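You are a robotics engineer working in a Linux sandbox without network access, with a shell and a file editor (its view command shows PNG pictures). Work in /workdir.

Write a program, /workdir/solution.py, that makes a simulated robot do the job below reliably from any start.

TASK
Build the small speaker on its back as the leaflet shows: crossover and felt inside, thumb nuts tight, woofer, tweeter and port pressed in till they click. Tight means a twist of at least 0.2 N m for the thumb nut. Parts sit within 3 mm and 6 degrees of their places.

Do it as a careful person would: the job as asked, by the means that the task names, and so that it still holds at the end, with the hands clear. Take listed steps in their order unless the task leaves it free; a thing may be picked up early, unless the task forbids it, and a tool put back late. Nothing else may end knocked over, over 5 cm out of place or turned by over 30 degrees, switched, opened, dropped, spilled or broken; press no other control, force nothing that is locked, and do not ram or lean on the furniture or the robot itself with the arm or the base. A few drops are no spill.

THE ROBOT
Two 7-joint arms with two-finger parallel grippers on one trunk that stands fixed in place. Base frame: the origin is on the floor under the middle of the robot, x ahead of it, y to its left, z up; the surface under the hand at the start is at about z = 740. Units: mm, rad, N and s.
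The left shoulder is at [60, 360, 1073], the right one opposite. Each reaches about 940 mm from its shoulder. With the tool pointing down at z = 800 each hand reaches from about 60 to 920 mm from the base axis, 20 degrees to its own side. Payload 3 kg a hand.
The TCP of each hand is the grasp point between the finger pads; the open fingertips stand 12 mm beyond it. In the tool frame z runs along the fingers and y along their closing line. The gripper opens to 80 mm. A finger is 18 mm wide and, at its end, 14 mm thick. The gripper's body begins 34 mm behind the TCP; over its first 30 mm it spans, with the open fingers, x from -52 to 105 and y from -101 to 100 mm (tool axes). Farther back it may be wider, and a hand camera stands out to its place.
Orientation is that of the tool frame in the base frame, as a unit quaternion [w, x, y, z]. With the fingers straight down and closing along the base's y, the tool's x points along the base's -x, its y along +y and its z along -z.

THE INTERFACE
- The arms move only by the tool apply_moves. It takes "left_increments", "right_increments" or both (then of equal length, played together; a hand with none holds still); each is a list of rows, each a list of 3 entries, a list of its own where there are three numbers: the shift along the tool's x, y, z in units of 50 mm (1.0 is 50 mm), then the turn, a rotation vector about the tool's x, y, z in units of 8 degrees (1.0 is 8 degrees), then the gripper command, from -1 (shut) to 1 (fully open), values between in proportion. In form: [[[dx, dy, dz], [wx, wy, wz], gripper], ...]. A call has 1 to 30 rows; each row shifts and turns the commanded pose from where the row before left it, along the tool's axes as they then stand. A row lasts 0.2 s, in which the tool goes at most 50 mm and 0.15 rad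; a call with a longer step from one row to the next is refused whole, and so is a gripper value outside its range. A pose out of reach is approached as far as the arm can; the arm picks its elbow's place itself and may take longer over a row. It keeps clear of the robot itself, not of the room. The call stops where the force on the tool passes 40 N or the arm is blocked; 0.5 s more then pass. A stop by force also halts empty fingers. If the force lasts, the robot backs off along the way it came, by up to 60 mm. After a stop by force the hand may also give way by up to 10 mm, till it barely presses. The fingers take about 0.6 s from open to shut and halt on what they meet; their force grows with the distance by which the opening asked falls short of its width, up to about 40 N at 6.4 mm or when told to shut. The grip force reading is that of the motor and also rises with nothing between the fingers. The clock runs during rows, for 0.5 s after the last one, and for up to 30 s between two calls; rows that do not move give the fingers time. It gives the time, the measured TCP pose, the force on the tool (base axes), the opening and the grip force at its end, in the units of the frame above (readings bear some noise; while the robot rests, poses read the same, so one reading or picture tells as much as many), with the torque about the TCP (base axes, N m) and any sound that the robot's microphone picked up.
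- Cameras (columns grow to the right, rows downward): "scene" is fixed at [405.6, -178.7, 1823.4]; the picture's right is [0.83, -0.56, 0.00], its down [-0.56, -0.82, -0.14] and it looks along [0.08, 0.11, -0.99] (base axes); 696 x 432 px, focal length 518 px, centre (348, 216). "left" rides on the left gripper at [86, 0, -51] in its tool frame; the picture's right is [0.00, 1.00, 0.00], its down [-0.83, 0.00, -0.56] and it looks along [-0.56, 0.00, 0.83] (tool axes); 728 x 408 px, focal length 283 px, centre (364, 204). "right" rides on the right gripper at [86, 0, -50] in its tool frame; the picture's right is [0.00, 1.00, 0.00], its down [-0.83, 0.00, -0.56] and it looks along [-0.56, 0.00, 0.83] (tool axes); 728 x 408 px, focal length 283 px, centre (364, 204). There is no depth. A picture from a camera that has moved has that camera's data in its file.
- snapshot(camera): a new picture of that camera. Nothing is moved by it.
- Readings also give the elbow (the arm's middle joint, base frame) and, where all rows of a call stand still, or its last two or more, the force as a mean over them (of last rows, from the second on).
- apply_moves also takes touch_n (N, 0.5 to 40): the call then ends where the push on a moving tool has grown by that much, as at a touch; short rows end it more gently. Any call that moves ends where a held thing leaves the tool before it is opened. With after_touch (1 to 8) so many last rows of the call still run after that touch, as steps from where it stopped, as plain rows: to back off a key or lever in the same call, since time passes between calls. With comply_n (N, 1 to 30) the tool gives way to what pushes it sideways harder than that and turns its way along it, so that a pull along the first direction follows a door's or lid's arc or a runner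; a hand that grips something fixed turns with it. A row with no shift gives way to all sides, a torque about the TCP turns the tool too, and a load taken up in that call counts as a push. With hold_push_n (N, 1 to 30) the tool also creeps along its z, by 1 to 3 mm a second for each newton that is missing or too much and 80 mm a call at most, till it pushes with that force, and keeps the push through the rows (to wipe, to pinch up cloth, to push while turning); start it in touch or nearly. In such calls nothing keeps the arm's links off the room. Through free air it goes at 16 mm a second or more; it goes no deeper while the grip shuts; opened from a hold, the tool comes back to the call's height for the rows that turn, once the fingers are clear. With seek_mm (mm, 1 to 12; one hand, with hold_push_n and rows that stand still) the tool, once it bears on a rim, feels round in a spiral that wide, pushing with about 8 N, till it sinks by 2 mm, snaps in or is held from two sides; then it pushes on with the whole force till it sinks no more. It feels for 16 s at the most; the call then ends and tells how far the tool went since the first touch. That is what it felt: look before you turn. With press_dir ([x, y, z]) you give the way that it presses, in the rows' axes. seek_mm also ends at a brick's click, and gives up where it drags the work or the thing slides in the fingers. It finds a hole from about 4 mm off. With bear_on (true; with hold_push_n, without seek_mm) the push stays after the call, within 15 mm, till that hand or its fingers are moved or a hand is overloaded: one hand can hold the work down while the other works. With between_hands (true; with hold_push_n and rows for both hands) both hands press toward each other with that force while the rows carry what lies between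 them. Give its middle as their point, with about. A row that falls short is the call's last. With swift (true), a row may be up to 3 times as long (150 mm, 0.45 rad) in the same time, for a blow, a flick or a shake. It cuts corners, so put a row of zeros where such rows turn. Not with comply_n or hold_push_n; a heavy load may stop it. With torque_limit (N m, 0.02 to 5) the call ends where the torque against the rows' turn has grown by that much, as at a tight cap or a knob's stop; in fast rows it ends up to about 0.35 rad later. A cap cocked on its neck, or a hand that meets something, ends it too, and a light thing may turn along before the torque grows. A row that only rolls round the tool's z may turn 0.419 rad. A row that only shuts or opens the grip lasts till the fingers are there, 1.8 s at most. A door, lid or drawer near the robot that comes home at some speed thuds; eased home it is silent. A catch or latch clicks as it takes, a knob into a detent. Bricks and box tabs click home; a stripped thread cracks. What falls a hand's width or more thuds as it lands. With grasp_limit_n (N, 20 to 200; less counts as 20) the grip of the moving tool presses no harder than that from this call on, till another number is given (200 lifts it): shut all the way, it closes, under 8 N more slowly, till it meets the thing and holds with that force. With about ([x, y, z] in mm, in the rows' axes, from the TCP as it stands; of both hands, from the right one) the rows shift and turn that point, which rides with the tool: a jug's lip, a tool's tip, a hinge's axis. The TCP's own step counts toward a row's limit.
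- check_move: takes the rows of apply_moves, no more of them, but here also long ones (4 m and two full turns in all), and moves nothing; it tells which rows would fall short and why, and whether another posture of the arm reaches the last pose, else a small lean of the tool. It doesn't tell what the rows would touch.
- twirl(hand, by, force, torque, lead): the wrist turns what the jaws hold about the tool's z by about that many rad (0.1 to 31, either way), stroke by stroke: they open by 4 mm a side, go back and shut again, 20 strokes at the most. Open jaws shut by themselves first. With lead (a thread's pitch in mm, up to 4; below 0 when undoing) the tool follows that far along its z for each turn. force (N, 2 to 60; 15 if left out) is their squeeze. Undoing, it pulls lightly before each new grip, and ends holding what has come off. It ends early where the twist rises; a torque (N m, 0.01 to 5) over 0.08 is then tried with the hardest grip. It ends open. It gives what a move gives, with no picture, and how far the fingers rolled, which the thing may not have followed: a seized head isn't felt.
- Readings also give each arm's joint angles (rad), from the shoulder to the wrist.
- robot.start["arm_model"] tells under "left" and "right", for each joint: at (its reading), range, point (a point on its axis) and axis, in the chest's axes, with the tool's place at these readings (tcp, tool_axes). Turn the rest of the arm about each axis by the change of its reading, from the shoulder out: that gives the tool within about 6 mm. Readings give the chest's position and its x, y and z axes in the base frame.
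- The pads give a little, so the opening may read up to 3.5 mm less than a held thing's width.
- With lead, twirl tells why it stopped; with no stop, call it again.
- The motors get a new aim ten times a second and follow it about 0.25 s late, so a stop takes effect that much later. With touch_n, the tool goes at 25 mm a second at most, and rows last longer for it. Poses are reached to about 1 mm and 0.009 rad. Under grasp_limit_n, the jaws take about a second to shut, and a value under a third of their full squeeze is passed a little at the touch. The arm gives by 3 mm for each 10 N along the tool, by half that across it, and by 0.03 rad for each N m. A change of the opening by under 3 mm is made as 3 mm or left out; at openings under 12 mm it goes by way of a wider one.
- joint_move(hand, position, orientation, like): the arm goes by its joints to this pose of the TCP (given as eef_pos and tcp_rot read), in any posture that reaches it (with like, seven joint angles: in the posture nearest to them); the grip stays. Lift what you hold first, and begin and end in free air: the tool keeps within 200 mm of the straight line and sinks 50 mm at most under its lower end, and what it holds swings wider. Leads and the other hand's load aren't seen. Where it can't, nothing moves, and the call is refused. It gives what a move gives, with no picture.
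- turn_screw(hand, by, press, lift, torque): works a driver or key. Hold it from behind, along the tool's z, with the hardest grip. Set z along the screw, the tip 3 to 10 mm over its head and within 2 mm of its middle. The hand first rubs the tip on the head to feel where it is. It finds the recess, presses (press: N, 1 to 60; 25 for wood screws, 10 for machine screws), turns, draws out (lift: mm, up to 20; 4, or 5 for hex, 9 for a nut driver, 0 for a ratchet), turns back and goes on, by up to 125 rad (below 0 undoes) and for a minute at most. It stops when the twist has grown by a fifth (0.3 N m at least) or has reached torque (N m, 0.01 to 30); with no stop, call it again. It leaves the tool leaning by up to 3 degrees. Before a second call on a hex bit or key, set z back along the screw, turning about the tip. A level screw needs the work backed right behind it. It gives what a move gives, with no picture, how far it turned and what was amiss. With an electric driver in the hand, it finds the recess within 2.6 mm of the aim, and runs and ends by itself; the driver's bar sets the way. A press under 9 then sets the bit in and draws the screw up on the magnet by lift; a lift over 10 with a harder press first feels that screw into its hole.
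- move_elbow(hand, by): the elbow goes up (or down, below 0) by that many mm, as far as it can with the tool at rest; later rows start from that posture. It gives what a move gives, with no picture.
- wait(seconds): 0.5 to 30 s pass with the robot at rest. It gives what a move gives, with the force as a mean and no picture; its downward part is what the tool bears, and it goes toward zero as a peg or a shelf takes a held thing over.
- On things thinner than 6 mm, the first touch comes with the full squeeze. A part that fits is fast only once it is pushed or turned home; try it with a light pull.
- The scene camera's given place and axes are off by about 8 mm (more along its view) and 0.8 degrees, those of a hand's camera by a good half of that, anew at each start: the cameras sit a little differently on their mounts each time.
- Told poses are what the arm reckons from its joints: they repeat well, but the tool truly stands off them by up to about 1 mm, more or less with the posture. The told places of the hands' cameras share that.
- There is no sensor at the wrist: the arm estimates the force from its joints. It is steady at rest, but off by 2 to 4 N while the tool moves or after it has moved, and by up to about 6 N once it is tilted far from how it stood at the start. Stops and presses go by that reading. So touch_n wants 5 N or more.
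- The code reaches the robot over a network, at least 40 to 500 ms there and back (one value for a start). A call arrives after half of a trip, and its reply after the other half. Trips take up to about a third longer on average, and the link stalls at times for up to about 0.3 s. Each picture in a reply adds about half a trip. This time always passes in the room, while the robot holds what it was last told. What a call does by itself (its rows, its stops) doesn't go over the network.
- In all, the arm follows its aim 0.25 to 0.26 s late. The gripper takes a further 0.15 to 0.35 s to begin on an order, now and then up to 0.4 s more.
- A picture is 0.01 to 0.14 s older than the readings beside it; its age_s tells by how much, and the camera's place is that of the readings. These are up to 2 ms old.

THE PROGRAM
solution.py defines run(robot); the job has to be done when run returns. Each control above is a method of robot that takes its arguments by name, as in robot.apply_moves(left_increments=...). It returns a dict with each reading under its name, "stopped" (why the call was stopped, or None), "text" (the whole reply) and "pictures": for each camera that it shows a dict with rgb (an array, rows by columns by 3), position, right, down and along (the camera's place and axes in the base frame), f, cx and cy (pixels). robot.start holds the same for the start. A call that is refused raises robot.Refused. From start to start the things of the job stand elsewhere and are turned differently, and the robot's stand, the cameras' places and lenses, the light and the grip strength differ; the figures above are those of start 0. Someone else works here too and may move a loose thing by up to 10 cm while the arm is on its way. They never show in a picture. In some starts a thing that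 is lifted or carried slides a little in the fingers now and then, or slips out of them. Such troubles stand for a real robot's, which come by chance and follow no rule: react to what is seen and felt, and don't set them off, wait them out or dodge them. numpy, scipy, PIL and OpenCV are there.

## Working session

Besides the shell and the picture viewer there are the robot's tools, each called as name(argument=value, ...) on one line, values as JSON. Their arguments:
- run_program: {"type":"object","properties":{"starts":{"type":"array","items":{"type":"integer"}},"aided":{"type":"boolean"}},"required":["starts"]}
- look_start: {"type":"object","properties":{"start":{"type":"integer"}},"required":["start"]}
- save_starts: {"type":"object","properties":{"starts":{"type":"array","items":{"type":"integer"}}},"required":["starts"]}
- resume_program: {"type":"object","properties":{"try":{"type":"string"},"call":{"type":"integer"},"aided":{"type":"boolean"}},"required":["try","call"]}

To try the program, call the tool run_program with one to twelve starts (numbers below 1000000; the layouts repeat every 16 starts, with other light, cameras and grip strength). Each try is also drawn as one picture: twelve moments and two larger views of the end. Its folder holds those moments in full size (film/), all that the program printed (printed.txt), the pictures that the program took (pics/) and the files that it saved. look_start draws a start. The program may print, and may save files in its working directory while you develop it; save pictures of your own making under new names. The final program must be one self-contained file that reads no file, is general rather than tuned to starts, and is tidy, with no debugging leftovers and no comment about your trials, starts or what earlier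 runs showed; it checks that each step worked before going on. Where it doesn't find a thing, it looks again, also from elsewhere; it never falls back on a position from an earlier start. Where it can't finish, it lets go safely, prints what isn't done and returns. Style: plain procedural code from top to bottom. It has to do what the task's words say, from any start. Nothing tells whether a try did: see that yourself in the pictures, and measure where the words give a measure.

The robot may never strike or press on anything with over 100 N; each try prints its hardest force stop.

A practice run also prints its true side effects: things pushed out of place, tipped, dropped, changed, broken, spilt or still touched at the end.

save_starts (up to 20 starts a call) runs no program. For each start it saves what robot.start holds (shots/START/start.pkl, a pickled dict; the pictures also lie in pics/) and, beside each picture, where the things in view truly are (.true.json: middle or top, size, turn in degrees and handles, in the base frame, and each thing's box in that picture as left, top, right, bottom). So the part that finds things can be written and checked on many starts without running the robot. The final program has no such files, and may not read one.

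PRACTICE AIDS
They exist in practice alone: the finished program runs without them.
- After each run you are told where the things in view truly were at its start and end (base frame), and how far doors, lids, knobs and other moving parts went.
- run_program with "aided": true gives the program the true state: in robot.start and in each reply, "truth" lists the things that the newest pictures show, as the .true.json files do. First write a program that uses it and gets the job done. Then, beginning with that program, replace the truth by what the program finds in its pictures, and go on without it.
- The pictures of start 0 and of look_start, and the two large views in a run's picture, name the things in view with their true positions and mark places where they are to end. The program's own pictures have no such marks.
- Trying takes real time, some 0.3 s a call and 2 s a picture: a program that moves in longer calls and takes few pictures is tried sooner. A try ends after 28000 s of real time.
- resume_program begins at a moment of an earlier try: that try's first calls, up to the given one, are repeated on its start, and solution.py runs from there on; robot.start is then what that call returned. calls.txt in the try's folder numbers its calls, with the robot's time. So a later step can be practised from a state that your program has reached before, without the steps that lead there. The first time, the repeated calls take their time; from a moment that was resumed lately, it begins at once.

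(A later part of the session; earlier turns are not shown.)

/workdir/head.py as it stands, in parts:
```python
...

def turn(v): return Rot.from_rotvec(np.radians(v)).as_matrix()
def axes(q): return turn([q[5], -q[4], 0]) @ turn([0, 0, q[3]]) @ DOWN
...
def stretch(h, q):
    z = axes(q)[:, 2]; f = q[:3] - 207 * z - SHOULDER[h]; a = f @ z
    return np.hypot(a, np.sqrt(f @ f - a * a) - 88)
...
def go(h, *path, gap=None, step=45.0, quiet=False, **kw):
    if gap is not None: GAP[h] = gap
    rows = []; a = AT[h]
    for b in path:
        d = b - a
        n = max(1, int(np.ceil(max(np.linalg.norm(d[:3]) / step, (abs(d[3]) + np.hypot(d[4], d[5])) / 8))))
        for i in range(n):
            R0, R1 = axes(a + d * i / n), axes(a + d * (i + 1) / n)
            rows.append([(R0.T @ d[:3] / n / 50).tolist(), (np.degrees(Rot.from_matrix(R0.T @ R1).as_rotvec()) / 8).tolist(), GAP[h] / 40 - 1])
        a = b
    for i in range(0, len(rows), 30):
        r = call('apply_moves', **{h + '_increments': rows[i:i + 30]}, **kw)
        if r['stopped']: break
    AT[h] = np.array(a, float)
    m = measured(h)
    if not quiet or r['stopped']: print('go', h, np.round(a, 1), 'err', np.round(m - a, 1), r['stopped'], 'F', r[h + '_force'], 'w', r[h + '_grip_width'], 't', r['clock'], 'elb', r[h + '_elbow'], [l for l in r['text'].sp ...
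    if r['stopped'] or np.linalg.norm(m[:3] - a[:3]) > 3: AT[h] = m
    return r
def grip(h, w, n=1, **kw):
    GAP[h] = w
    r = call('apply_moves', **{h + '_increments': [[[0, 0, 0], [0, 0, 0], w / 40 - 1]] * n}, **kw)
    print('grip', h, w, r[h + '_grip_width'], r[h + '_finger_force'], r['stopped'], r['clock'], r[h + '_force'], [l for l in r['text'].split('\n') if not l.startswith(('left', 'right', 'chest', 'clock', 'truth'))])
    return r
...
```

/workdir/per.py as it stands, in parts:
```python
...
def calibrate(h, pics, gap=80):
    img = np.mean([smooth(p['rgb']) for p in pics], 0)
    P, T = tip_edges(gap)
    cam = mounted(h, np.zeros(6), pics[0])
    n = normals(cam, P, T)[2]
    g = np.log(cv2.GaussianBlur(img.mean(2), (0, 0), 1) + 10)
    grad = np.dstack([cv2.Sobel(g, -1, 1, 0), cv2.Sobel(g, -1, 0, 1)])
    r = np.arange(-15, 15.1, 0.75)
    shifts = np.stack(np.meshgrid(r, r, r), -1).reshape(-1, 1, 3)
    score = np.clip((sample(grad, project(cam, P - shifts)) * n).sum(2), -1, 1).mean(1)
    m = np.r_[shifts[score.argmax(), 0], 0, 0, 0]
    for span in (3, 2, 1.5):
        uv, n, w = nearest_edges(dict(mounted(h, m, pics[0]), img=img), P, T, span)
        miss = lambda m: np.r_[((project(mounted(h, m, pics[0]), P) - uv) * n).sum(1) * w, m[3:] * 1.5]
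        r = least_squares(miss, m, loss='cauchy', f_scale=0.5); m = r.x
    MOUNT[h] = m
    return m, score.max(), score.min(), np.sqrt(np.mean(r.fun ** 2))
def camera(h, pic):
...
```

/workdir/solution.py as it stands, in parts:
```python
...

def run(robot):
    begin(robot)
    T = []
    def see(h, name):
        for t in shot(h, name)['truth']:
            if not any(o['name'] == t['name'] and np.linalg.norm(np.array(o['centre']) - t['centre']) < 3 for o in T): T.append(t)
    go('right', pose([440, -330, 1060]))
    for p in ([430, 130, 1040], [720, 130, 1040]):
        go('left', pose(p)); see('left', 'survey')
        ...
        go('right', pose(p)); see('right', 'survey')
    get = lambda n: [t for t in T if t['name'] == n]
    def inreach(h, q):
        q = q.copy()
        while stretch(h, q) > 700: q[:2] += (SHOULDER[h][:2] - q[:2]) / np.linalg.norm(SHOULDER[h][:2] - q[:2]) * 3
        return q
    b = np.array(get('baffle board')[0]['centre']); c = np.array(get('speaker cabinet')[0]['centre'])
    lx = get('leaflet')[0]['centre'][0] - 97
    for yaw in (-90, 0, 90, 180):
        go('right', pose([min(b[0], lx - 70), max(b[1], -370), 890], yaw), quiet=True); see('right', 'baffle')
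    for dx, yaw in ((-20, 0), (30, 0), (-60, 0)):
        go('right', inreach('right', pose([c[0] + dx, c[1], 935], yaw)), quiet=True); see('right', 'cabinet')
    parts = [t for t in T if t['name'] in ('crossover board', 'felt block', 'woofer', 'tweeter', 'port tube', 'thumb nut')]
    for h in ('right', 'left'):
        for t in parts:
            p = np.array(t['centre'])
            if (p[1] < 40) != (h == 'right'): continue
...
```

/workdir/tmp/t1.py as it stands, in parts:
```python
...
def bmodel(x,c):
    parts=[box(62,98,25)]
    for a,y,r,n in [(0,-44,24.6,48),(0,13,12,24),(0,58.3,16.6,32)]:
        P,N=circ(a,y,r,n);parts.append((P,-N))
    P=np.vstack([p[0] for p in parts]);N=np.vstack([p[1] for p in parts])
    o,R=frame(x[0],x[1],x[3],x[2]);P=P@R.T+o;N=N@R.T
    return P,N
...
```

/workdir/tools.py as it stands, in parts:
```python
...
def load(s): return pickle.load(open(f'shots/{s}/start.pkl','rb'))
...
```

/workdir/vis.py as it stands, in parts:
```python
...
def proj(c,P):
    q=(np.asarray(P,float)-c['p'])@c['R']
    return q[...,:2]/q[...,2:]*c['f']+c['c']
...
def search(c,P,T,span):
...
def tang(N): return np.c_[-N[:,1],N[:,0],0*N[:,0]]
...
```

```bash
cd /workdir; sed -i 's/score = np.clip((sample(grad/score = -np.clip((sample(grad/' per.py; python3 tmp/t1.py runs/007_start16 runs/007_start17 | grep -v '^ \|^sd'
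```

```text
left (array([-2.5 , -4.94, -1.48,  0.38, -0.02,  0.02]), np.float64(0.9951566396350165), np.float64(-0.3206303744585792), np.float64(0.20736275335788945))
right (array([-3.75,  1.16,  7.49,  0.26, -0.23, -0.04]), np.float64(0.9687242427487517), np.float64(-0.24019269271966012), np.float64(0.1986471560832801))
[713.0, -260.0, 766.0] -102.0
-90.0 [ 713.13 -260.09  770.08 -102.28] 0.13946970451507082
0.0 [ 713.55 -259.41  769.52 -102.39] 0.10888324453142262
90.0 [ 712.97 -259.11  770.15 -102.38] 0.15651146044221725
170.8247486964213 [ 712.08 -259.5   769.97 -102.29] 0.11508249238936519
left (array([-1.55, -2.  ,  3.45,  0.31, -0.01, -0.34]), np.float64(0.9118095336583516), np.float64(-0.2552966514763116), np.float64(0.16313415673155301))
right (array([ 1.63, -1.6 ,  1.78,  0.14,  0.25,  0.05]), np.float64(0.9651870328542629), np.float64(-0.22372521938519235), np.float64(0.16728068936025464))
[773.0, -375.0, 766.0] -87.0
-90.0 [ 772.88 -375.65  770.39  -87.21] 0.11272975651886007
0.0 [ 773.77 -374.41  770.31  -87.18] 0.13513156649137292
90.0 [ 772.87 -373.33  770.49  -87.19] 0.13921732694036945
180.0 [ 771.45 -374.81  770.02  -87.15] 0.1400334685247926
```

```bash
cd /workdir; python3 - <<'E'
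s=open('head.py').read()
s=s.replace("def turn(v)","def log(*a): print(*a, file=open('log.txt', 'a'))\ndef turn(v)").replace("if not quiet or r['stopped']: print('go'","(print if r['stopped'] and 'touch_n' not in kw else log)('go'").replace("    print('grip'","    log('grip'")
s=s.replace("'elb', r[h + '_elbow'],","'elb', r[h + '_elbow'], r[h + '_joint angles'],")
open('head.py','w').write(s)
t=open('solution.py').read()
t=t[t.index('def run(robot)'):].replace('(-90, 0, 90, 180)','(90, 0, -90)')
open('solution.py','w').write(s+'\n'+t)
open('tmp/collect.py','w').write(t)
E
```

```text
(no output)
```

run_program(starts=[18,19,20,21,22,23,24], aided=true)

```text
start 18: the program ran to its end; ended at 59 s after 57 calls; force stops 0; side effects: none; picture: runs/008_start18/film.png
truly, at the start (base frame, mm): speaker cabinet middle [648.0, -95.0, 789.0], turned -93.0 degrees; crossover board middle [455.0, -1.0, 754.0], turned -101.0 degrees; felt block middle [764.0, 30.0, 753.0], turned -78.0 degrees; baffle board middle [633.0, -276.0, 766.0], turned -89.0 degrees; woofer middle [524.0, 130.0, 759.0], turned 177.0 degrees; tweeter middle [725.0, 124.0, 752.0], turned -107.0 degrees; port tube middle [602.0, 100.0, 758.0], turned 158.0 degrees; thumb nut middle [663.0, 9.0, 747.0], turned -78.0 degrees; thumb nut middle [668.0, 89.0, 747.0], turned -166.0 degrees; thumb nut middle [786.0, -200.0, 747.0], turned -159.0 degrees; thumb nut middle [459.0, -103.0, 747.0], turned -42.0 degrees; short glass valve middle [641.0, 305.0, 788.0], turned -90.0 degrees; baffle rest middle [612.0, -277.0, 751.0], turned -89.0 degrees; lamp lens middle [572.0, 234.0, 754.0], turned -90.0 degrees; control knob middle [572.0, 281.0, 754.0], turned -90.0 degrees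; metal valve middle [703.0, 245.0, 779.0], turned -90.0 degrees
truly, at the end (base frame, mm): speaker cabinet middle [648.0, -95.0, 789.0], turned -93.0 degrees; crossover board middle [455.0, -1.0, 754.0], turned -101.0 degrees; felt block middle [764.0, 30.0, 753.0], turned -78.0 degrees; baffle board middle [633.0, -276.0, 766.0], turned -89.0 degrees; woofer middle [524.0, 130.0, 759.0], turned 177.0 degrees; tweeter middle [725.0, 124.0, 752.0], turned -107.0 degrees; port tube middle [602.0, 100.0, 758.0], turned 158.0 degrees; thumb nut middle [663.0, 9.0, 747.0], turned -78.0 degrees; thumb nut middle [668.0, 89.0, 747.0], turned -166.0 degrees; thumb nut middle [786.0, -200.0, 747.0], turned -159.0 degrees; thumb nut middle [459.0, -103.0, 747.0], turned -42.0 degrees; control knob middle [572.0, 328.0, 754.0], turned -90.0 degrees; short glass valve middle [641.0, 305.0, 788.0], turned -90.0 degrees; control knob middle [572.0, 375.0, 754.0], turned -90.0 degrees; control knob middle [572.0, 281.0, 754.0], turned -90.0 degrees; lamp lens middle [572.0, 234.0, 754.0], turned -90.0 degrees

start 19: the program ran to its end; ended at 78 s after 57 calls; force stops 0; side effects: none; picture: runs/008_start19/film.png
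truly, at the start (base frame, mm): speaker cabinet middle [782.0, -142.0, 789.0], turned 74.0 degrees; crossover board middle [867.0, 5.0, 754.0], turned -108.0 degrees; felt block middle [568.0, -18.0, 753.0], turned -88.0 degrees; baffle board middle [782.0, -316.0, 766.0], turned -91.0 degrees; woofer middle [680.0, 96.0, 759.0], turned 10.0 degrees; tweeter middle [773.0, 104.0, 752.0], turned -50.0 degrees; port tube middle [556.0, -121.0, 758.0], turned 68.0 degrees; thumb nut middle [519.0, 72.0, 747.0], turned 9.0 degrees; thumb nut middle [736.0, 8.0, 747.0], turned -153.0 degrees; thumb nut middle [643.0, -315.0, 747.0], turned 44.0 degrees; thumb nut middle [578.0, -378.0, 747.0], turned -93.0 degrees; lamp lens middle [672.0, 184.0, 754.0], turned -90.0 degrees; control knob middle [672.0, 231.0, 754.0], turned -90.0 degrees; short glass valve middle [741.0, 255.0, 788.0], turned -90.0 degrees; control knob middle [672.0, 278.0, 754.0], turned -90.0 degrees; baffle rest middle [761.0, -316.0, 751.0], turned -91.0 degrees
truly, at the end (base frame, mm): speaker cabinet middle [782.0, -142.0, 789.0], turned 74.0 degrees; crossover board middle [867.0, 5.0, 754.0], turned -108.0 degrees; felt block middle [568.0, -18.0, 753.0], turned -88.0 degrees; baffle board middle [782.0, -316.0, 766.0], turned -91.0 degrees; woofer middle [680.0, 96.0, 759.0], turned 10.0 degrees; tweeter middle [773.0, 104.0, 752.0], turned -50.0 degrees; port tube middle [556.0, -121.0, 758.0], turned 68.0 degrees; thumb nut middle [519.0, 72.0, 747.0], turned 9.0 degrees; thumb nut middle [736.0, 8.0, 747.0], turned -153.0 degrees; thumb nut middle [643.0, -315.0, 747.0], turned 44.0 degrees; thumb nut middle [578.0, -378.0, 747.0], turned -93.0 degrees; control knob middle [672.0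, 325.0, 754.0], turned -90.0 degrees; control knob middle [672.0, 278.0, 754.0], turned -90.0 degrees; control knob middle [672.0, 231.0, 754.0], turned -90.0 degrees; short glass valve middle [741.0, 255.0, 788.0], turned -90.0 degrees; lamp lens middle [672.0, 184.0, 754.0], turned -90.0 degrees

start 20: the program ran to its end; ended at 79 s after 57 calls; force stops 0; side effects: none; picture: runs/008_start20/film.png
truly, at the start (base frame, mm): speaker cabinet middle [643.0, -86.0, 789.0], turned -85.0 degrees; crossover board middle [795.0, -139.0, 754.0], turned -100.0 degrees; felt block middle [718.0, 125.0, 753.0], turned -162.0 degrees; baffle board middle [591.0, -308.0, 766.0], turned -85.0 degrees; woofer middle [435.0, 44.0, 759.0], turned -49.0 degrees; tweeter middle [625.0, 104.0, 752.0], turned -32.0 degrees; port tube middle [698.0, 49.0, 758.0], turned 72.0 degrees; thumb nut middle [542.0, -202.0, 747.0], turned -136.0 degrees; thumb nut middle [787.0, 12.0, 747.0], turned 137.0 degrees; thumb nut middle [409.0, -174.0, 747.0], turned -169.0 degrees; thumb nut middle [459.0, -37.0, 747.0], turned 14.0 degrees; short glass valve middle [641.0, 305.0, 788.0], turned -90.0 degrees; metal valve middle [703.0, 245.0, 779.0], turned -90.0 degrees; tall glass valve middle [765.0, 305.0, 802.0], turned -90.0 degrees; transformer module middle [703.0, 305.0, 775.0], turned -90.0 degrees; transformer module middle [765.0, 245.0, 780.0], turned -90.0 degrees
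truly, at the end (base frame, mm): speaker cabinet middle [643.0, -86.0, 789.0], turned -85.0 degrees; crossover board middle [795.0, -139.0, 754.0], turned -100.0 degrees; felt block middle [718.0, 125.0, 753.0], turned -162.0 degrees; baffle board middle [591.0, -308.0, 766.0], turned -85.0 degrees; woofer middle [435.0, 44.0, 759.0], turned -49.0 degrees; tweeter middle [625.0, 104.0, 752.0], turned -32.0 degrees; port tube middle [698.0, 49.0, 758.0], turned 72.0 degrees; thumb nut middle [542.0, -202.0, 747.0], turned -136.0 degrees; thumb nut middle [787.0, 12.0, 747.0], turned 137.0 degrees; thumb nut middle [409.0, -174.0, 747.0], turned -169.0 degrees; thumb nut middle [459.0, -37.0, 747.0], turned 14.0 degrees; control knob middle [572.0, 328.0, 754.0], turned -90.0 degrees; short glass valve middle [641.0, 305.0, 788.0], turned -90.0 degrees; control knob middle [572.0, 375.0, 754.0], turned -90.0 degrees; control knob middle [572.0, 281.0, 754.0], turned -90.0 degrees; baffle rest middle [569.0, -310.0, 751.0], turned -85.0 degrees

start 21: the program ran to its end; ended at 77 s after 57 calls; force stops 0; side effects: none; picture: runs/008_start21/film.png
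truly, at the start (base frame, mm): speaker cabinet middle [679.0, -118.0, 789.0], turned -96.0 degrees; crossover board middle [488.0, 18.0, 754.0], turned -119.0 degrees; felt block middle [710.0, 98.0, 753.0], turned 174.0 degrees; baffle board middle [642.0, -293.0, 766.0], turned -91.0 degrees; woofer middle [597.0, 120.0, 759.0], turned -95.0 degrees; tweeter middle [810.0, 97.0, 752.0], turned 166.0 degrees; port tube middle [449.0, -155.0, 758.0], turned -29.0 degrees; thumb nut middle [562.0, -1.0, 747.0], turned 31.0 degrees; thumb nut middle [780.0, -2.0, 747.0], turned 85.0 degrees; thumb nut middle [378.0, -235.0, 747.0], turned 170.0 degrees; thumb nut middle [509.0, -177.0, 747.0], turned 131.0 degrees; metal valve middle [703.0, 245.0, 779.0], turned -90.0 degrees; short glass valve middle [641.0, 305.0, 788.0], turned -90.0 degrees; baffle rest middle [620.0, -293.0, 751.0], turned -91.0 degrees; transformer module middle [765.0, 245.0, 780.0], turned -90.0 degrees; tall glass valve middle [765.0, 305.0, 802.0], turned -90.0 degrees
truly, at the end (base frame, mm): speaker cabinet middle [679.0, -118.0, 789.0], turned -96.0 degrees; crossover board middle [488.0, 18.0, 754.0], turned -119.0 degrees; felt block middle [710.0, 98.0, 753.0], turned 174.0 degrees; baffle board middle [642.0, -293.0, 766.0], turned -91.0 degrees; woofer middle [597.0, 120.0, 759.0], turned -95.0 degrees; tweeter middle [810.0, 97.0, 752.0], turned 166.0 degrees; port tube middle [449.0, -155.0, 758.0], turned -29.0 degrees; thumb nut middle [562.0, -1.0, 747.0], turned 31.0 degrees; thumb nut middle [780.0, -2.0, 747.0], turned 85.0 degrees; thumb nut middle [378.0, -235.0, 747.0], turned 170.0 degrees; thumb nut middle [509.0, -177.0, 747.0], turned 131.0 degrees; control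 knob middle [572.0, 328.0, 754.0], turned -90.0 degrees; short glass valve middle [641.0, 305.0, 788.0], turned -90.0 degrees; control knob middle [572.0, 375.0, 754.0], turned -90.0 degrees; control knob middle [572.0, 281.0, 754.0], turned -90.0 degrees; lamp lens middle [572.0, 234.0, 754.0], turned -90.0 degrees

start 22: the program ran to its end; ended at 62 s after 57 calls; force stops 0; side effects: none; picture: runs/008_start22/film.png
truly, at the start (base frame, mm): speaker cabinet middle [790.0, -118.0, 789.0], turned 86.0 degrees; crossover board middle [528.0, -49.0, 754.0], turned 139.0 degrees; felt block middle [834.0, 54.0, 753.0], turned -97.0 degrees; baffle board middle [805.0, -268.0, 766.0], turned -88.0 degrees; woofer middle [744.0, 23.0, 759.0], turned -22.0 degrees; tweeter middle [700.0, 151.0, 752.0], turned -58.0 degrees; port tube middle [619.0, 144.0, 758.0], turned -52.0 degrees; thumb nut middle [580.0, -245.0, 747.0], turned -152.0 degrees; thumb nut middle [774.0, 138.0, 747.0], turned -167.0 degrees; thumb nut middle [801.0, -409.0, 747.0], turned 164.0 degrees; thumb nut middle [619.0, -4.0, 747.0], turned 92.0 degrees; lamp lens middle [672.0, 234.0, 754.0], turned -90.0 degrees; short glass valve middle [741.0, 305.0, 788.0], turned -90.0 degrees; control knob middle [672.0, 281.0, 754.0], turned -90.0 degrees; control knob middle [672.0, 328.0, 754.0], turned -90.0 degrees; metal valve middle [803.0, 245.0, 779.0], turned -90.0 degrees
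truly, at the end (base frame, mm): speaker cabinet middle [790.0, -118.0, 789.0], turned 86.0 degrees; crossover board middle [528.0, -49.0, 754.0], turned 139.0 degrees; felt block middle [834.0, 54.0, 753.0], turned -97.0 degrees; baffle board middle [805.0, -268.0, 766.0], turned -88.0 degrees; woofer middle [744.0, 23.0, 759.0], turned -22.0 degrees; tweeter middle [700.0, 151.0, 752.0], turned -58.0 degrees; port tube middle [619.0, 144.0, 758.0], turned -52.0 degrees; thumb nut middle [580.0, -245.0, 747.0], turned -152.0 degrees; thumb nut middle [774.0, 138.0, 747.0], turned -167.0 degrees; thumb nut middle [801.0, -409.0, 747.0], turned 164.0 degrees; thumb nut middle [619.0, -4.0, 747.0], turned 92.0 degrees; control knob middle [672.0, 281.0, 754.0], turned -90.0 degrees; lamp lens middle [672.0, 234.0, 754.0], turned -90.0 degrees; short glass valve middle [741.0, 305.0, 788.0], turned -90.0 degrees; short glass valve middle [803.0, 365.0, 788.0], turned -90.0 degrees

start 23: the program ran to its end; ended at 68 s after 57 calls; force stops 0; side effects: none; picture: runs/008_start23/film.png
truly, at the start (base frame, mm): speaker cabinet middle [673.0, -61.0, 789.0], turned -82.0 degrees; crossover board middle [437.0, -50.0, 754.0], turned 80.0 degrees; felt block middle [918.0, 185.0, 753.0], turned 72.0 degrees; baffle board middle [596.0, -235.0, 766.0], turned -89.0 degrees; woofer middle [725.0, 80.0, 759.0], turned 51.0 degrees; tweeter middle [519.0, -6.0, 752.0], turned -109.0 degrees; port tube middle [440.0, 116.0, 758.0], turned 91.0 degrees; thumb nut middle [459.0, 68.0, 747.0], turned 108.0 degrees; thumb nut middle [601.0, 105.0, 747.0], turned -140.0 degrees; thumb nut middle [754.0, -308.0, 747.0], turned -116.0 degrees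; thumb nut middle [678.0, -415.0, 747.0], turned -22.0 degrees; lamp lens middle [572.0, 234.0, 754.0], turned -90.0 degrees; short glass valve middle [641.0, 305.0, 788.0], turned -90.0 degrees; control knob middle [572.0, 281.0, 754.0], turned -90.0 degrees; baffle rest middle [574.0, -236.0, 751.0], turned -89.0 degrees; control knob middle [572.0, 328.0, 754.0], turned -90.0 degrees
truly, at the end (base frame, mm): speaker cabinet middle [673.0, -61.0, 789.0], turned -82.0 degrees; crossover board middle [437.0, -50.0, 754.0], turned 80.0 degrees; felt block middle [918.0, 185.0, 753.0], turned 72.0 degrees; baffle board middle [596.0, -235.0, 766.0], turned -89.0 degrees; woofer middle [725.0, 80.0, 759.0], turned 51.0 degrees; tweeter middle [519.0, -6.0, 752.0], turned -109.0 degrees; port tube middle [440.0, 116.0, 758.0], turned 91.0 degrees; thumb nut middle [459.0, 68.0, 747.0], turned 108.0 degrees; thumb nut middle [601.0, 105.0, 747.0], turned -140.0 degrees; thumb nut middle [754.0, -308.0, 747.0], turned -116.0 degrees; thumb nut middle [678.0, -415.0, 747.0], turned -22.0 degrees; control knob middle [572.0, 328.0, 754.0], turned -90.0 degrees; short glass valve middle [641.0, 305.0, 788.0], turned -90.0 degrees; control knob middle [572.0, 375.0, 754.0], turned -90.0 degrees; control knob middle [572.0, 281.0, 754.0], turned -90.0 degrees; lamp lens middle [572.0, 234.0, 754.0], turned -90.0 degrees

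start 24: the program ran to its end; ended at 60 s after 57 calls; force stops 0; side effects: none; picture: runs/008_start24/film.png
truly, at the start (base frame, mm): speaker cabinet middle [700.0, -159.0, 789.0], turned -93.0 degrees; crossover board middle [655.0, 103.0, 754.0], turned -5.0 degrees; felt block middle [783.0, 0.0, 753.0], turned -155.0 degrees; baffle board middle [750.0, -360.0, 766.0], turned -115.0 degrees; woofer middle [481.0, -56.0, 759.0], turned -161.0 degrees; tweeter middle [561.0, 32.0, 752.0], turned -66.0 degrees; port tube middle [772.0, 95.0, 758.0], turned 122.0 degrees; thumb nut middle [544.0, -174.0, 747.0], turned 71.0 degrees; thumb nut middle [674.0, 7.0, 747.0], turned -90.0 degrees; thumb nut middle [572.0, -402.0, 747.0], turned 43.0 degrees; thumb nut middle [587.0, -258.0, 747.0], turned -76.0 degrees; baffle rest middle [731.0, -351.0, 751.0], turned -115.0 degrees; short glass valve middle [691.0, 255.0, 788.0], turned -90.0 degrees; control knob middle [622.0, 231.0, 754.0], turned -90.0 degrees; metal valve middle [753.0, 195.0, 779.0], turned -90.0 degrees; transformer module middle [753.0, 255.0, 775.0], turned -90.0 degrees
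truly, at the end (base frame, mm): speaker cabinet middle [700.0, -159.0, 789.0], turned -93.0 degrees; crossover board middle [655.0, 103.0, 754.0], turned -5.0 degrees; felt block middle [783.0, 0.0, 753.0], turned -155.0 degrees; baffle board middle [750.0, -360.0, 766.0], turned -115.0 degrees; woofer middle [481.0, -56.0, 759.0], turned -161.0 degrees; tweeter middle [561.0, 32.0, 752.0], turned -66.0 degrees; port tube middle [772.0, 95.0, 758.0], turned 122.0 degrees; thumb nut middle [544.0, -174.0, 747.0], turned 71.0 degrees; thumb nut middle [674.0, 7.0, 747.0], turned -90.0 degrees; thumb nut middle [572.0, -402.0, 747.0], turned 43.0 degrees; thumb nut middle [587.0, -258.0, 747.0], turned -76.0 degrees; control knob middle [622.0, 278.0, 754.0], turned -90.0 degrees; control knob middle [622.0, 231.0, 754.0], turned -90.0 degrees; short glass valve middle [691.0, 255.0, 788.0], turned -90.0 degrees; lamp lens middle [622.0, 184.0, 754.0], turned -90.0 degrees; short glass valve middle [753.0, 315.0, 788.0], turned -90.0 degrees
```

run_program(starts=[25,26,27,28,29,30,31], aided=true)

```text
start 25: the program ran to its end; ended at 82 s after 57 calls; force stops 0; side effects: none; picture: runs/009_start25/film.png
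truly, at the start (base frame, mm): speaker cabinet middle [637.0, -109.0, 789.0], turned -88.0 degrees; crossover board middle [473.0, -139.0, 754.0], turned 80.0 degrees; felt block middle [562.0, 50.0, 753.0], turned 156.0 degrees; baffle board middle [686.0, -306.0, 766.0], turned -90.0 degrees; woofer middle [769.0, 56.0, 759.0], turned -74.0 degrees; tweeter middle [823.0, 164.0, 752.0], turned -136.0 degrees; port tube middle [450.0, 47.0, 758.0], turned 4.0 degrees; thumb nut middle [779.0, -119.0, 747.0], turned 152.0 degrees; thumb nut middle [675.0, 49.0, 747.0], turned -10.0 degrees; thumb nut middle [468.0, -286.0, 747.0], turned -61.0 degrees; thumb nut middle [764.0, -208.0, 747.0], turned -31.0 degrees; lamp lens middle [572.0, 234.0, 754.0], turned -90.0 degrees; control knob middle [572.0, 281.0, 754.0], turned -90.0 degrees; short glass valve middle [641.0, 305.0, 788.0], turned -90.0 degrees; control knob middle [572.0, 328.0, 754.0], turned -90.0 degrees; control knob middle [572.0, 375.0, 754.0], turned -90.0 degrees
truly, at the end (base frame, mm): speaker cabinet middle [637.0, -109.0, 789.0], turned -88.0 degrees; crossover board middle [473.0, -139.0, 754.0], turned 80.0 degrees; felt block middle [562.0, 50.0, 753.0], turned 156.0 degrees; baffle board middle [686.0, -306.0, 766.0], turned -90.0 degrees; woofer middle [769.0, 56.0, 759.0], turned -74.0 degrees; tweeter middle [823.0, 164.0, 752.0], turned -136.0 degrees; port tube middle [450.0, 47.0, 758.0], turned 4.0 degrees; thumb nut middle [779.0, -119.0, 747.0], turned 152.0 degrees; thumb nut middle [675.0, 49.0, 747.0], turned -10.0 degrees; thumb nut middle [468.0, -286.0, 747.0], turned -61.0 degrees; thumb nut middle [764.0, -208.0, 747.0], turned -31.0 degrees; control knob middle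 [572.0, 328.0, 754.0], turned -90.0 degrees; short glass valve middle [641.0, 305.0, 788.0], turned -90.0 degrees; control knob middle [572.0, 281.0, 754.0], turned -90.0 degrees; lamp lens middle [572.0, 234.0, 754.0], turned -90.0 degrees; short glass valve middle [703.0, 365.0, 788.0], turned -90.0 degrees

start 26: the program ran to its end; ended at 61 s after 57 calls; force stops 0; side effects: none; picture: runs/009_start26/film.png
truly, at the start (base frame, mm): speaker cabinet middle [625.0, -106.0, 789.0], turned -92.0 degrees; crossover board middle [585.0, 150.0, 754.0], turned 95.0 degrees; felt block middle [698.0, 158.0, 753.0], turned -79.0 degrees; baffle board middle [665.0, -315.0, 766.0], turned -79.0 degrees; woofer middle [670.0, 41.0, 759.0], turned 155.0 degrees; tweeter middle [761.0, 78.0, 752.0], turned 81.0 degrees; port tube middle [468.0, 69.0, 758.0], turned 83.0 degrees; thumb nut middle [471.0, -20.0, 747.0], turned 2.0 degrees; thumb nut middle [761.0, 1.0, 747.0], turned 86.0 degrees; thumb nut middle [532.0, -206.0, 747.0], turned -21.0 degrees; thumb nut middle [446.0, -291.0, 747.0], turned -73.0 degrees; baffle rest middle [643.0, -319.0, 751.0], turned -79.0 degrees; lamp lens middle [572.0, 234.0, 754.0], turned -90.0 degrees; short glass valve middle [641.0, 305.0, 788.0], turned -90.0 degrees; control knob middle [572.0, 281.0, 754.0], turned -90.0 degrees; metal valve middle [703.0, 245.0, 779.0], turned -90.0 degrees
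truly, at the end (base frame, mm): speaker cabinet middle [625.0, -106.0, 789.0], turned -92.0 degrees; crossover board middle [585.0, 150.0, 754.0], turned 95.0 degrees; felt block middle [698.0, 158.0, 753.0], turned -79.0 degrees; baffle board middle [665.0, -315.0, 766.0], turned -79.0 degrees; woofer middle [670.0, 41.0, 759.0], turned 155.0 degrees; tweeter middle [761.0, 78.0, 752.0], turned 81.0 degrees; port tube middle [468.0, 69.0, 758.0], turned 83.0 degrees; thumb nut middle [471.0, -20.0, 747.0], turned 2.0 degrees; thumb nut middle [761.0, 1.0, 747.0], turned 86.0 degrees; thumb nut middle [532.0, -206.0, 747.0], turned -21.0 degrees; thumb nut middle [446.0, -291.0, 747.0], turned -73.0 degrees; control knob middle [572.0, 328.0, 754.0], turned -90.0 degrees; short glass valve middle [641.0, 305.0, 788.0], turned -90.0 degrees; control knob middle [572.0, 375.0, 754.0], turned -90.0 degrees; control knob middle [572.0, 281.0, 754.0], turned -90.0 degrees; lamp lens middle [572.0, 234.0, 754.0], turned -90.0 degrees

start 27: the program ran to its end; ended at 58 s after 57 calls; force stops 0; side effects: none; picture: runs/009_start27/film.png
truly, at the start (base frame, mm): speaker cabinet middle [678.0, -108.0, 789.0], turned -81.0 degrees; crossover board middle [403.0, -86.0, 754.0], turned 166.0 degrees; felt block middle [770.0, 89.0, 753.0], turned -96.0 degrees; baffle board middle [704.0, -292.0, 766.0], turned -87.0 degrees; woofer middle [672.0, 61.0, 759.0], turned 23.0 degrees; tweeter middle [584.0, 87.0, 752.0], turned -22.0 degrees; port tube middle [484.0, -97.0, 758.0], turned -165.0 degrees; thumb nut middle [693.0, 137.0, 747.0], turned -69.0 degrees; thumb nut middle [523.0, 72.0, 747.0], turned -106.0 degrees; thumb nut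 middle [481.0, -41.0, 747.0], turned -146.0 degrees; thumb nut middle [554.0, -290.0, 747.0], turned -41.0 degrees; short glass valve middle [641.0, 305.0, 788.0], turned -90.0 degrees; metal valve middle [703.0, 245.0, 779.0], turned -90.0 degrees; baffle rest middle [683.0, -293.0, 751.0], turned -87.0 degrees; tall glass valve middle [765.0, 305.0, 802.0], turned -90.0 degrees; transformer module middle [703.0, 305.0, 775.0], turned -90.0 degrees
truly, at the end (base frame, mm): speaker cabinet middle [678.0, -108.0, 789.0], turned -81.0 degrees; crossover board middle [403.0, -86.0, 754.0], turned 166.0 degrees; felt block middle [770.0, 89.0, 753.0], turned -96.0 degrees; baffle board middle [704.0, -292.0, 766.0], turned -87.0 degrees; woofer middle [672.0, 61.0, 759.0], turned 23.0 degrees; tweeter middle [584.0, 87.0, 752.0], turned -22.0 degrees; port tube middle [484.0, -97.0, 758.0], turned -165.0 degrees; thumb nut middle [693.0, 137.0, 747.0], turned -69.0 degrees; thumb nut middle [523.0, 72.0, 747.0], turned -106.0 degrees; thumb nut middle [481.0, -41.0, 747.0], turned -146.0 degrees; thumb nut middle [554.0, -290.0, 747.0], turned -41.0 degrees; control knob middle [572.0, 328.0, 754.0], turned -90.0 degrees; short glass valve middle [641.0, 305.0, 788.0], turned -90.0 degrees; control knob middle [572.0, 281.0, 754.0], turned -90.0 degrees; lamp lens middle [572.0, 234.0, 754.0], turned -90.0 degrees; short glass valve middle [703.0, 365.0, 788.0], turned -90.0 degrees

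start 28: the program ran to its end; ended at 73 s after 57 calls; force stops 0; side effects: none; picture: runs/009_start28/film.png
truly, at the start (base frame, mm): speaker cabinet middle [665.0, -125.0, 789.0], turned -90.0 degrees; crossover board middle [426.0, 12.0, 754.0], turned -139.0 degrees; felt block middle [568.0, 28.0, 753.0], turned -84.0 degrees; baffle board middle [699.0, -303.0, 766.0], turned -103.0 degrees; woofer middle [688.0, 95.0, 759.0], turned -50.0 degrees; tweeter middle [913.0, 115.0, 752.0], turned -144.0 degrees; port tube middle [772.0, 22.0, 758.0], turned 25.0 degrees; thumb nut middle [578.0, -308.0, 747.0], turned 80.0 degrees; thumb nut middle [496.0, -158.0, 747.0], turned 160.0 degrees; thumb nut middle [533.0, -308.0, 747.0], turned -164.0 degrees; thumb nut middle [469.0, -248.0, 747.0], turned 178.0 degrees; short glass valve middle [641.0, 255.0, 788.0], turned -90.0 degrees; lamp lens middle [572.0, 184.0, 754.0], turned -90.0 degrees; control knob middle [572.0, 231.0, 754.0], turned -90.0 degrees; metal valve middle [703.0, 195.0, 779.0], turned -90.0 degrees; control knob middle [572.0, 278.0, 754.0], turned -90.0 degrees
truly, at the end (base frame, mm): speaker cabinet middle [665.0, -125.0, 789.0], turned -90.0 degrees; crossover board middle [426.0, 12.0, 754.0], turned -139.0 degrees; felt block middle [568.0, 28.0, 753.0], turned -84.0 degrees; baffle board middle [699.0, -303.0, 766.0], turned -103.0 degrees; woofer middle [688.0, 95.0, 759.0], turned -50.0 degrees; tweeter middle [913.0, 115.0, 752.0], turned -144.0 degrees; port tube middle [772.0, 22.0, 758.0], turned 25.0 degrees; thumb nut middle [578.0, -308.0, 747.0], turned 80.0 degrees; thumb nut middle [496.0, -158.0, 747.0], turned 160.0 degrees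; thumb nut middle [533.0, -308.0, 747.0], turned -164.0 degrees; thumb nut middle [469.0, -248.0, 747.0], turned 178.0 degrees; control knob middle [572.0, 325.0, 754.0], turned -90.0 degrees; control knob middle [572.0, 278.0, 754.0], turned -90.0 degrees; short glass valve middle [641.0, 255.0, 788.0], turned -90.0 degrees; control knob middle [572.0, 231.0, 754.0], turned -90.0 degrees; lamp lens middle [572.0, 184.0, 754.0], turned -90.0 degrees

start 29: the program ran to its end; ended at 63 s after 57 calls; force stops 0; side effects: none; picture: runs/009_start29/film.png
truly, at the start (base frame, mm): speaker cabinet middle [656.0, -84.0, 789.0], turned -97.0 degrees; crossover board middle [634.0, 120.0, 754.0], turned 161.0 degrees; felt block middle [763.0, 45.0, 753.0], turned -101.0 degrees; baffle board middle [631.0, -268.0, 766.0], turned -103.0 degrees; woofer middle [411.0, 86.0, 759.0], turned -173.0 degrees; tweeter middle [871.0, 176.0, 752.0], turned 89.0 degrees; port tube middle [524.0, 56.0, 758.0], turned -106.0 degrees; thumb nut middle [415.0, -83.0, 747.0], turned -171.0 degrees; thumb nut middle [472.0, -75.0, 747.0], turned 44.0 degrees; thumb nut middle [807.0, -71.0, 747.0], turned 86.0 degrees; thumb nut middle [430.0, -163.0, 747.0], turned 3.0 degrees; metal valve middle [703.0, 245.0, 779.0], turned -90.0 degrees; short glass valve middle [641.0, 305.0, 788.0], turned -90.0 degrees; tall glass valve middle [765.0, 305.0, 802.0], turned -90.0 degrees; transformer module middle [765.0, 245.0, 780.0], turned -90.0 degrees; transformer module middle [703.0, 305.0, 775.0], turned -90.0 degrees
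truly, at the end (base frame, mm): speaker cabinet middle [656.0, -84.0, 789.0], turned -97.0 degrees; crossover board middle [634.0, 120.0, 754.0], turned 161.0 degrees; felt block middle [763.0, 45.0, 753.0], turned -101.0 degrees; baffle board middle [631.0, -268.0, 766.0], turned -103.0 degrees; woofer middle [411.0, 86.0, 759.0], turned -173.0 degrees; tweeter middle [871.0, 176.0, 752.0], turned 89.0 degrees; port tube middle [524.0, 56.0, 758.0], turned -106.0 degrees; thumb nut middle [415.0, -83.0, 747.0], turned -171.0 degrees; thumb nut middle [472.0, -75.0, 747.0], turned 44.0 degrees; thumb nut middle [807.0, -71.0, 747.0], turned 86.0 degrees; thumb nut middle [430.0, -163.0, 747.0], turned 3.0 degrees; control knob middle [572.0, 328.0, 754.0], turned -90.0 degrees; short glass valve middle [641.0, 305.0, 788.0], turned -90.0 degrees; control knob middle [572.0, 375.0, 754.0], turned -90.0 degrees; control knob middle [572.0, 281.0, 754.0], turned -90.0 degrees; lamp lens middle [572.0, 234.0, 754.0], turned -90.0 degrees

start 30: the program ran to its end; ended at 66 s after 57 calls; force stops 0; side effects: none; picture: runs/009_start30/film.png
truly, at the start (base frame, mm): speaker cabinet middle [668.0, -210.0, 789.0], turned -90.0 degrees; crossover board middle [655.0, -67.0, 754.0], turned -95.0 degrees; felt block middle [757.0, -62.0, 753.0], turned -71.0 degrees; baffle board middle [690.0, -405.0, 766.0], turned -80.0 degrees; woofer middle [628.0, 40.0, 759.0], turned 59.0 degrees; tweeter middle [718.0, 29.0, 752.0], turned 140.0 degrees; port tube middle [428.0, -44.0, 758.0], turned 75.0 degrees; thumb nut middle [503.0, -285.0, 747.0], turned 118.0 degrees; thumb nut middle [481.0, -64.0, 747.0], turned 119.0 degrees; thumb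 nut middle [448.0, -419.0, 747.0], turned 108.0 degrees; thumb nut middle [438.0, -202.0, 747.0], turned 89.0 degrees; lamp lens middle [572.0, 134.0, 754.0], turned -90.0 degrees; short glass valve middle [641.0, 205.0, 788.0], turned -90.0 degrees; control knob middle [572.0, 181.0, 754.0], turned -90.0 degrees; control knob middle [572.0, 228.0, 754.0], turned -90.0 degrees; metal valve middle [703.0, 145.0, 779.0], turned -90.0 degrees
truly, at the end (base frame, mm): speaker cabinet middle [668.0, -210.0, 789.0], turned -90.0 degrees; crossover board middle [655.0, -67.0, 754.0], turned -95.0 degrees; felt block middle [757.0, -62.0, 753.0], turned -71.0 degrees; baffle board middle [690.0, -405.0, 766.0], turned -80.0 degrees; woofer middle [628.0, 40.0, 759.0], turned 59.0 degrees; tweeter middle [718.0, 29.0, 752.0], turned 140.0 degrees; port tube middle [428.0, -44.0, 758.0], turned 75.0 degrees; thumb nut middle [503.0, -285.0, 747.0], turned 118.0 degrees; thumb nut middle [481.0, -64.0, 747.0], turned 119.0 degrees; thumb nut middle [448.0, -419.0, 747.0], turned 108.0 degrees; thumb nut middle [438.0, -202.0, 747.0], turned 89.0 degrees; control knob middle [572.0, 275.0, 754.0], turned -90.0 degrees; control knob middle [572.0, 228.0, 754.0], turned -90.0 degrees; short glass valve middle [641.0, 205.0, 788.0], turned -90.0 degrees; control knob middle [572.0, 181.0, 754.0], turned -90.0 degrees; short glass valve middle [703.0, 265.0, 788.0], turned -90.0 degrees

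start 31: the program ran to its end; ended at 62 s after 57 calls; force stops 0; side effects: none; picture: runs/009_start31/film.png
truly, at the start (base frame, mm): speaker cabinet middle [740.0, -143.0, 789.0], turned -98.0 degrees; crossover board middle [533.0, -210.0, 754.0], turned -124.0 degrees; felt block middle [825.0, -5.0, 753.0], turned -81.0 degrees; baffle board middle [693.0, -318.0, 766.0], turned -87.0 degrees; woofer middle [501.0, 19.0, 759.0], turned 66.0 degrees; tweeter middle [741.0, -10.0, 752.0], turned 73.0 degrees; port tube middle [781.0, 99.0, 758.0], turned -73.0 degrees; thumb nut middle [550.0, -102.0, 747.0], turned 89.0 degrees; thumb nut middle [656.0, 66.0, 747.0], turned 50.0 degrees; thumb nut middle [518.0, -343.0, 747.0], turned 22.0 degrees; thumb nut middle [693.0, -444.0, 747.0], turned 131.0 degrees; short glass valve middle [691.0, 255.0, 788.0], turned -90.0 degrees; metal valve middle [753.0, 195.0, 779.0], turned -90.0 degrees; tall glass valve middle [815.0, 255.0, 802.0], turned -90.0 degrees; transformer module middle [753.0, 255.0, 775.0], turned -90.0 degrees; lamp lens middle [622.0, 184.0, 754.0], turned -90.0 degrees
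truly, at the end (base frame, mm): speaker cabinet middle [740.0, -143.0, 789.0], turned -98.0 degrees; crossover board middle [533.0, -210.0, 754.0], turned -124.0 degrees; felt block middle [825.0, -5.0, 753.0], turned -81.0 degrees; baffle board middle [693.0, -318.0, 766.0], turned -87.0 degrees; woofer middle [501.0, 19.0, 759.0], turned 66.0 degrees; tweeter middle [741.0, -10.0, 752.0], turned 73.0 degrees; port tube middle [781.0, 99.0, 758.0], turned -73.0 degrees; thumb nut middle [550.0, -102.0, 747.0], turned 89.0 degrees; thumb nut middle [656.0, 66.0, 747.0], turned 50.0 degrees; thumb nut middle [518.0, -343.0, 747.0], turned 22.0 degrees; thumb nut middle [693.0, -444.0, 747.0], turned 131.0 degrees; control knob middle [622.0, 325.0, 754.0], turned -90.0 degrees; control knob middle [622.0, 278.0, 754.0], turned -90.0 degrees; control knob middle [622.0, 231.0, 754.0], turned -90.0 degrees; short glass valve middle [691.0, 255.0, 788.0], turned -90.0 degrees; lamp lens middle [622.0, 184.0, 754.0], turned -90.0 degrees
```

```bash
cd /workdir
cat > tmp/t2.py <<'E'
import sys,glob; sys.path.insert(0,'.')
from vis import *; from tools import *; import per
exec(open('tmp/t1.py').read().split('for run in')[0])
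A=[]
for s in range(16,32):
    run=glob.glob(f'runs/00[789]_start{s}')[0]
    K=pickle.load(open(run+'/keep.pkl','rb'));TT=K[-1]['truth'];T={t['name']:t for t in TT};K=K[:-1]
    cal=[per.calibrate(h,[k['pic'] for k in K if k['hand']==h and k['name']=='survey']) for h in ('left','right')]
    b=T['baffle board'];X={}
    for k in K:
        if k['name']!='baffle':continue
        c=per.camera('right',k['pic']);x=np.r_[b['centre'][:2],771,b['yaw']].astype(float)
        for span in (4,3,2,1.5):
            P,N=bmodel(x,c);dz=np.outer(((c['p']-P)*N).sum(1)>0,[0,0,-9]);uv,n,w=search(c,P+dz,tang(N),span)
            r=least_squares(lambda x:((proj(c,bmodel(x,c)[0]+dz)-uv)*n).sum(1)*w,x,loss='cauchy',f_scale=.5);x=r.x
        X[round(k['at'][3])]=x
    mid=(X[90]+X[-90])/2;d=(X[90]-X[-90])/2
    row=np.r_[d[1],-d[0],(X[0]-mid)[:2],X[-90][2]-771,X[0][2]-771,X[90][2]-771,mid[:2]-b['centre'][:2]];A.append(row)
    lf=[t for t in TT if t['name']=='leaflet'];mv=min([t['centre'][:2] for t in TT if t['name']=='lamp lens'])
    print(s,np.array([c[1] for c in cal]+[c[3] for c in cal]),row,[(t['centre'][:2],t['yaw']) for t in lf],mv)
print(np.mean(A,0),np.std(A,0))
print({t['name']:(t['centre'],t['size']) for t in TT if t['name'] not in ('speaker cabinet','crossover board','felt block','baffle board','woofer','tweeter','port tube','thumb nut')})
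E
python3 tmp/t2.py; grep -h 'go right' runs/009_start3[01]/log.txt | grep ' 890\. ' | sed 's/err.*elb//'
```

```text
16 [1.   0.97 0.21 0.2 ] [ 0.48  0.09  0.5   0.19 -0.91 -1.48 -0.85  0.05  0.4 ] [([934.0, -100.0], -90.0)] [572.0, 234.0]
17 [0.91 0.97 0.16 0.17] [ 1.16  0.01  0.9   0.08 -0.6  -0.7  -0.51 -0.12  0.51] [([1025.0, -180.0], -90.0)] [672.0, 134.0]
18 [0.93 0.96 0.2  0.13] [ 0.24  0.57  0.21  0.36 -1.02 -1.47 -1.37  0.37 -0.14] [([922.0, -60.0], -88.0)] [572.0, 234.0]
19 [0.97 0.97 0.15 0.16] [ 1.25 -0.03  1.31 -0.14 -0.87 -0.65 -0.93  0.55 -0.39] [([1024.0, -155.0], -91.0)] [672.0, 184.0]
20 [0.93 0.93 0.19 0.12] [ 1.25  0.43  0.94  0.45 -0.61 -0.23 -0.28  0.59  0.45] [([934.0, -100.0], -90.0)] [572.0, 234.0]
21 [0.91 0.98 0.19 0.18] [ 0.71  0.24  0.94  0.35  0.04 -0.28 -0.02  0.28  0.22] [([920.0, -166.0], -86.0)] [572.0, 234.0]
22 [0.74 0.97 0.21 0.14] [ 0.4  -0.03  0.55  0.21 -1.17 -1.44 -1.02  0.12  0.2 ] [([1034.0, -100.0], -90.0)] [672.0, 234.0]
23 [1.   0.92 0.16 0.13] [ 1.69 -0.22  1.63  0.06 -1.05 -0.98 -1.34 -0.87 -0.53] [([934.0, -100.0], -90.0)] [572.0, 234.0]
24 [1.   0.99 0.24 0.17] [ 0.5  -0.03  0.47  0.46 -0.56 -0.66 -0.9   0.4  -0.08] [([982.0, -202.0], -90.0)] [622.0, 184.0]
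25 [0.95 1.   0.18 0.12] [ 0.68  0.06  0.62 -0.01 -1.2  -1.39 -1.3  -0.29 -0.35] [([934.0, -100.0], -90.0)] [572.0, 234.0]
26 [0.89 1.   0.29 0.19] [ 1.43  0.16  1.14 -0.   -0.85 -0.82 -0.82 -0.29  0.28] [([903.0, -80.0], -91.0)] [572.0, 234.0]
27 [0.99 0.82 0.2  0.28] [ 1.34  0.24  1.37  0.41 -0.66 -0.29 -0.38  0.61  1.05] [([924.0, 3.0], -91.0)] [572.0, 234.0]
28 [0.99 0.97 0.11 0.11] [ 0.77  0.54  0.85  0.25 -0.6  -1.07 -0.56  0.26 -0.46] [([927.0, -143.0], -88.0)] [572.0, 184.0]
29 [0.92 0.9  0.21 0.17] [ 0.88  0.31  0.85  0.27 -1.16 -1.11 -0.84  0.55  0.01] [([934.0, -100.0], -90.0)] [572.0, 234.0]
30 [0.97 0.86 0.12 0.17] [ 0.89  0.13  0.42 -0.23 -0.74 -0.2  -0.53  0.88  0.03] [([934.0, -200.0], -90.0)] [572.0, 134.0]
31 [0.95 0.98 0.21 0.25] [ 0.6   0.33  0.8   0.35 -0.81 -1.17 -0.91 -0.38  0.68] [([984.0, -150.0], -90.0)] [622.0, 184.0]
[ 0.89  0.18  0.84  0.19 -0.8  -0.87 -0.79  0.17  0.12] [0.41 0.21 0.37 0.2  0.3  0.45 0.37 0.45 0.43]
{'lamp lens': ([622.0, 184.0, 754.0], [22.0, 22.0, 20.0]), 'control knob': ([622.0, 325.0, 754.0], [27.0, 26.0, 20.0]), 'short glass valve': ([691.0, 255.0, 788.0], [32.0, 32.0, 84.0]), 'baffle rest': ([672.0, -319.0, 751.0], [100.0, 121.0, 22.0]), 'metal valve': ([753.0, 195.0, 779.0], [32.0, 32.0, 66.0]), 'transformer module': ([753.0, 255.0, 775.0], [35.0, 35.0, 58.0]), 'tall glass valve': ([815.0, 255.0, 802.0], [43.0, 43.0, 112.0]), 'leaflet': ([984.0, -150.0, 873.0], [420.0, 193.0, 265.0]), 'valve rack': ([720.0, 255.0, 750.0], [190.0, 250.0, 20.0])}
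go right [ 690. -370.  890.   90.    0.    0.]  [275.0, -418.0, 1312.0] [-0.415, 0.511, 0.428, 1.902, -0.288, 0.791, -1.405] []
go right [ 690. -370.  890.    0.    0.    0.]  [276.0, -381.1, 1317.0] [-0.152, 0.475, 0.145, 1.904, -0.093, 0.771, 0.049] []
go right [ 690. -370.  890.  -90.    0.    0.]  [276.9, -348.0, 1316.8] [0.106, 0.475, -0.133, 1.902, 0.087, 0.773, 1.499] []
go right [ 693. -318.  890.   90.    0.    0.]  [282.0, -397.9, 1310.1] [-0.319, 0.52, 0.415, 1.881, -0.29, 0.801, -1.321] []
go right [ 693. -318.  890.    0.    0.    0.]  [279.0, -362.1, 1315.0] [-0.059, 0.482, 0.133, 1.892, -0.091, 0.771, 0.131] []
go right [ 693. -318.  890.  -90.    0.    0.]  [277.1, -328.2, 1315.0] [0.197, 0.482, -0.141, 1.895, 0.096, 0.768, 1.576] []
```

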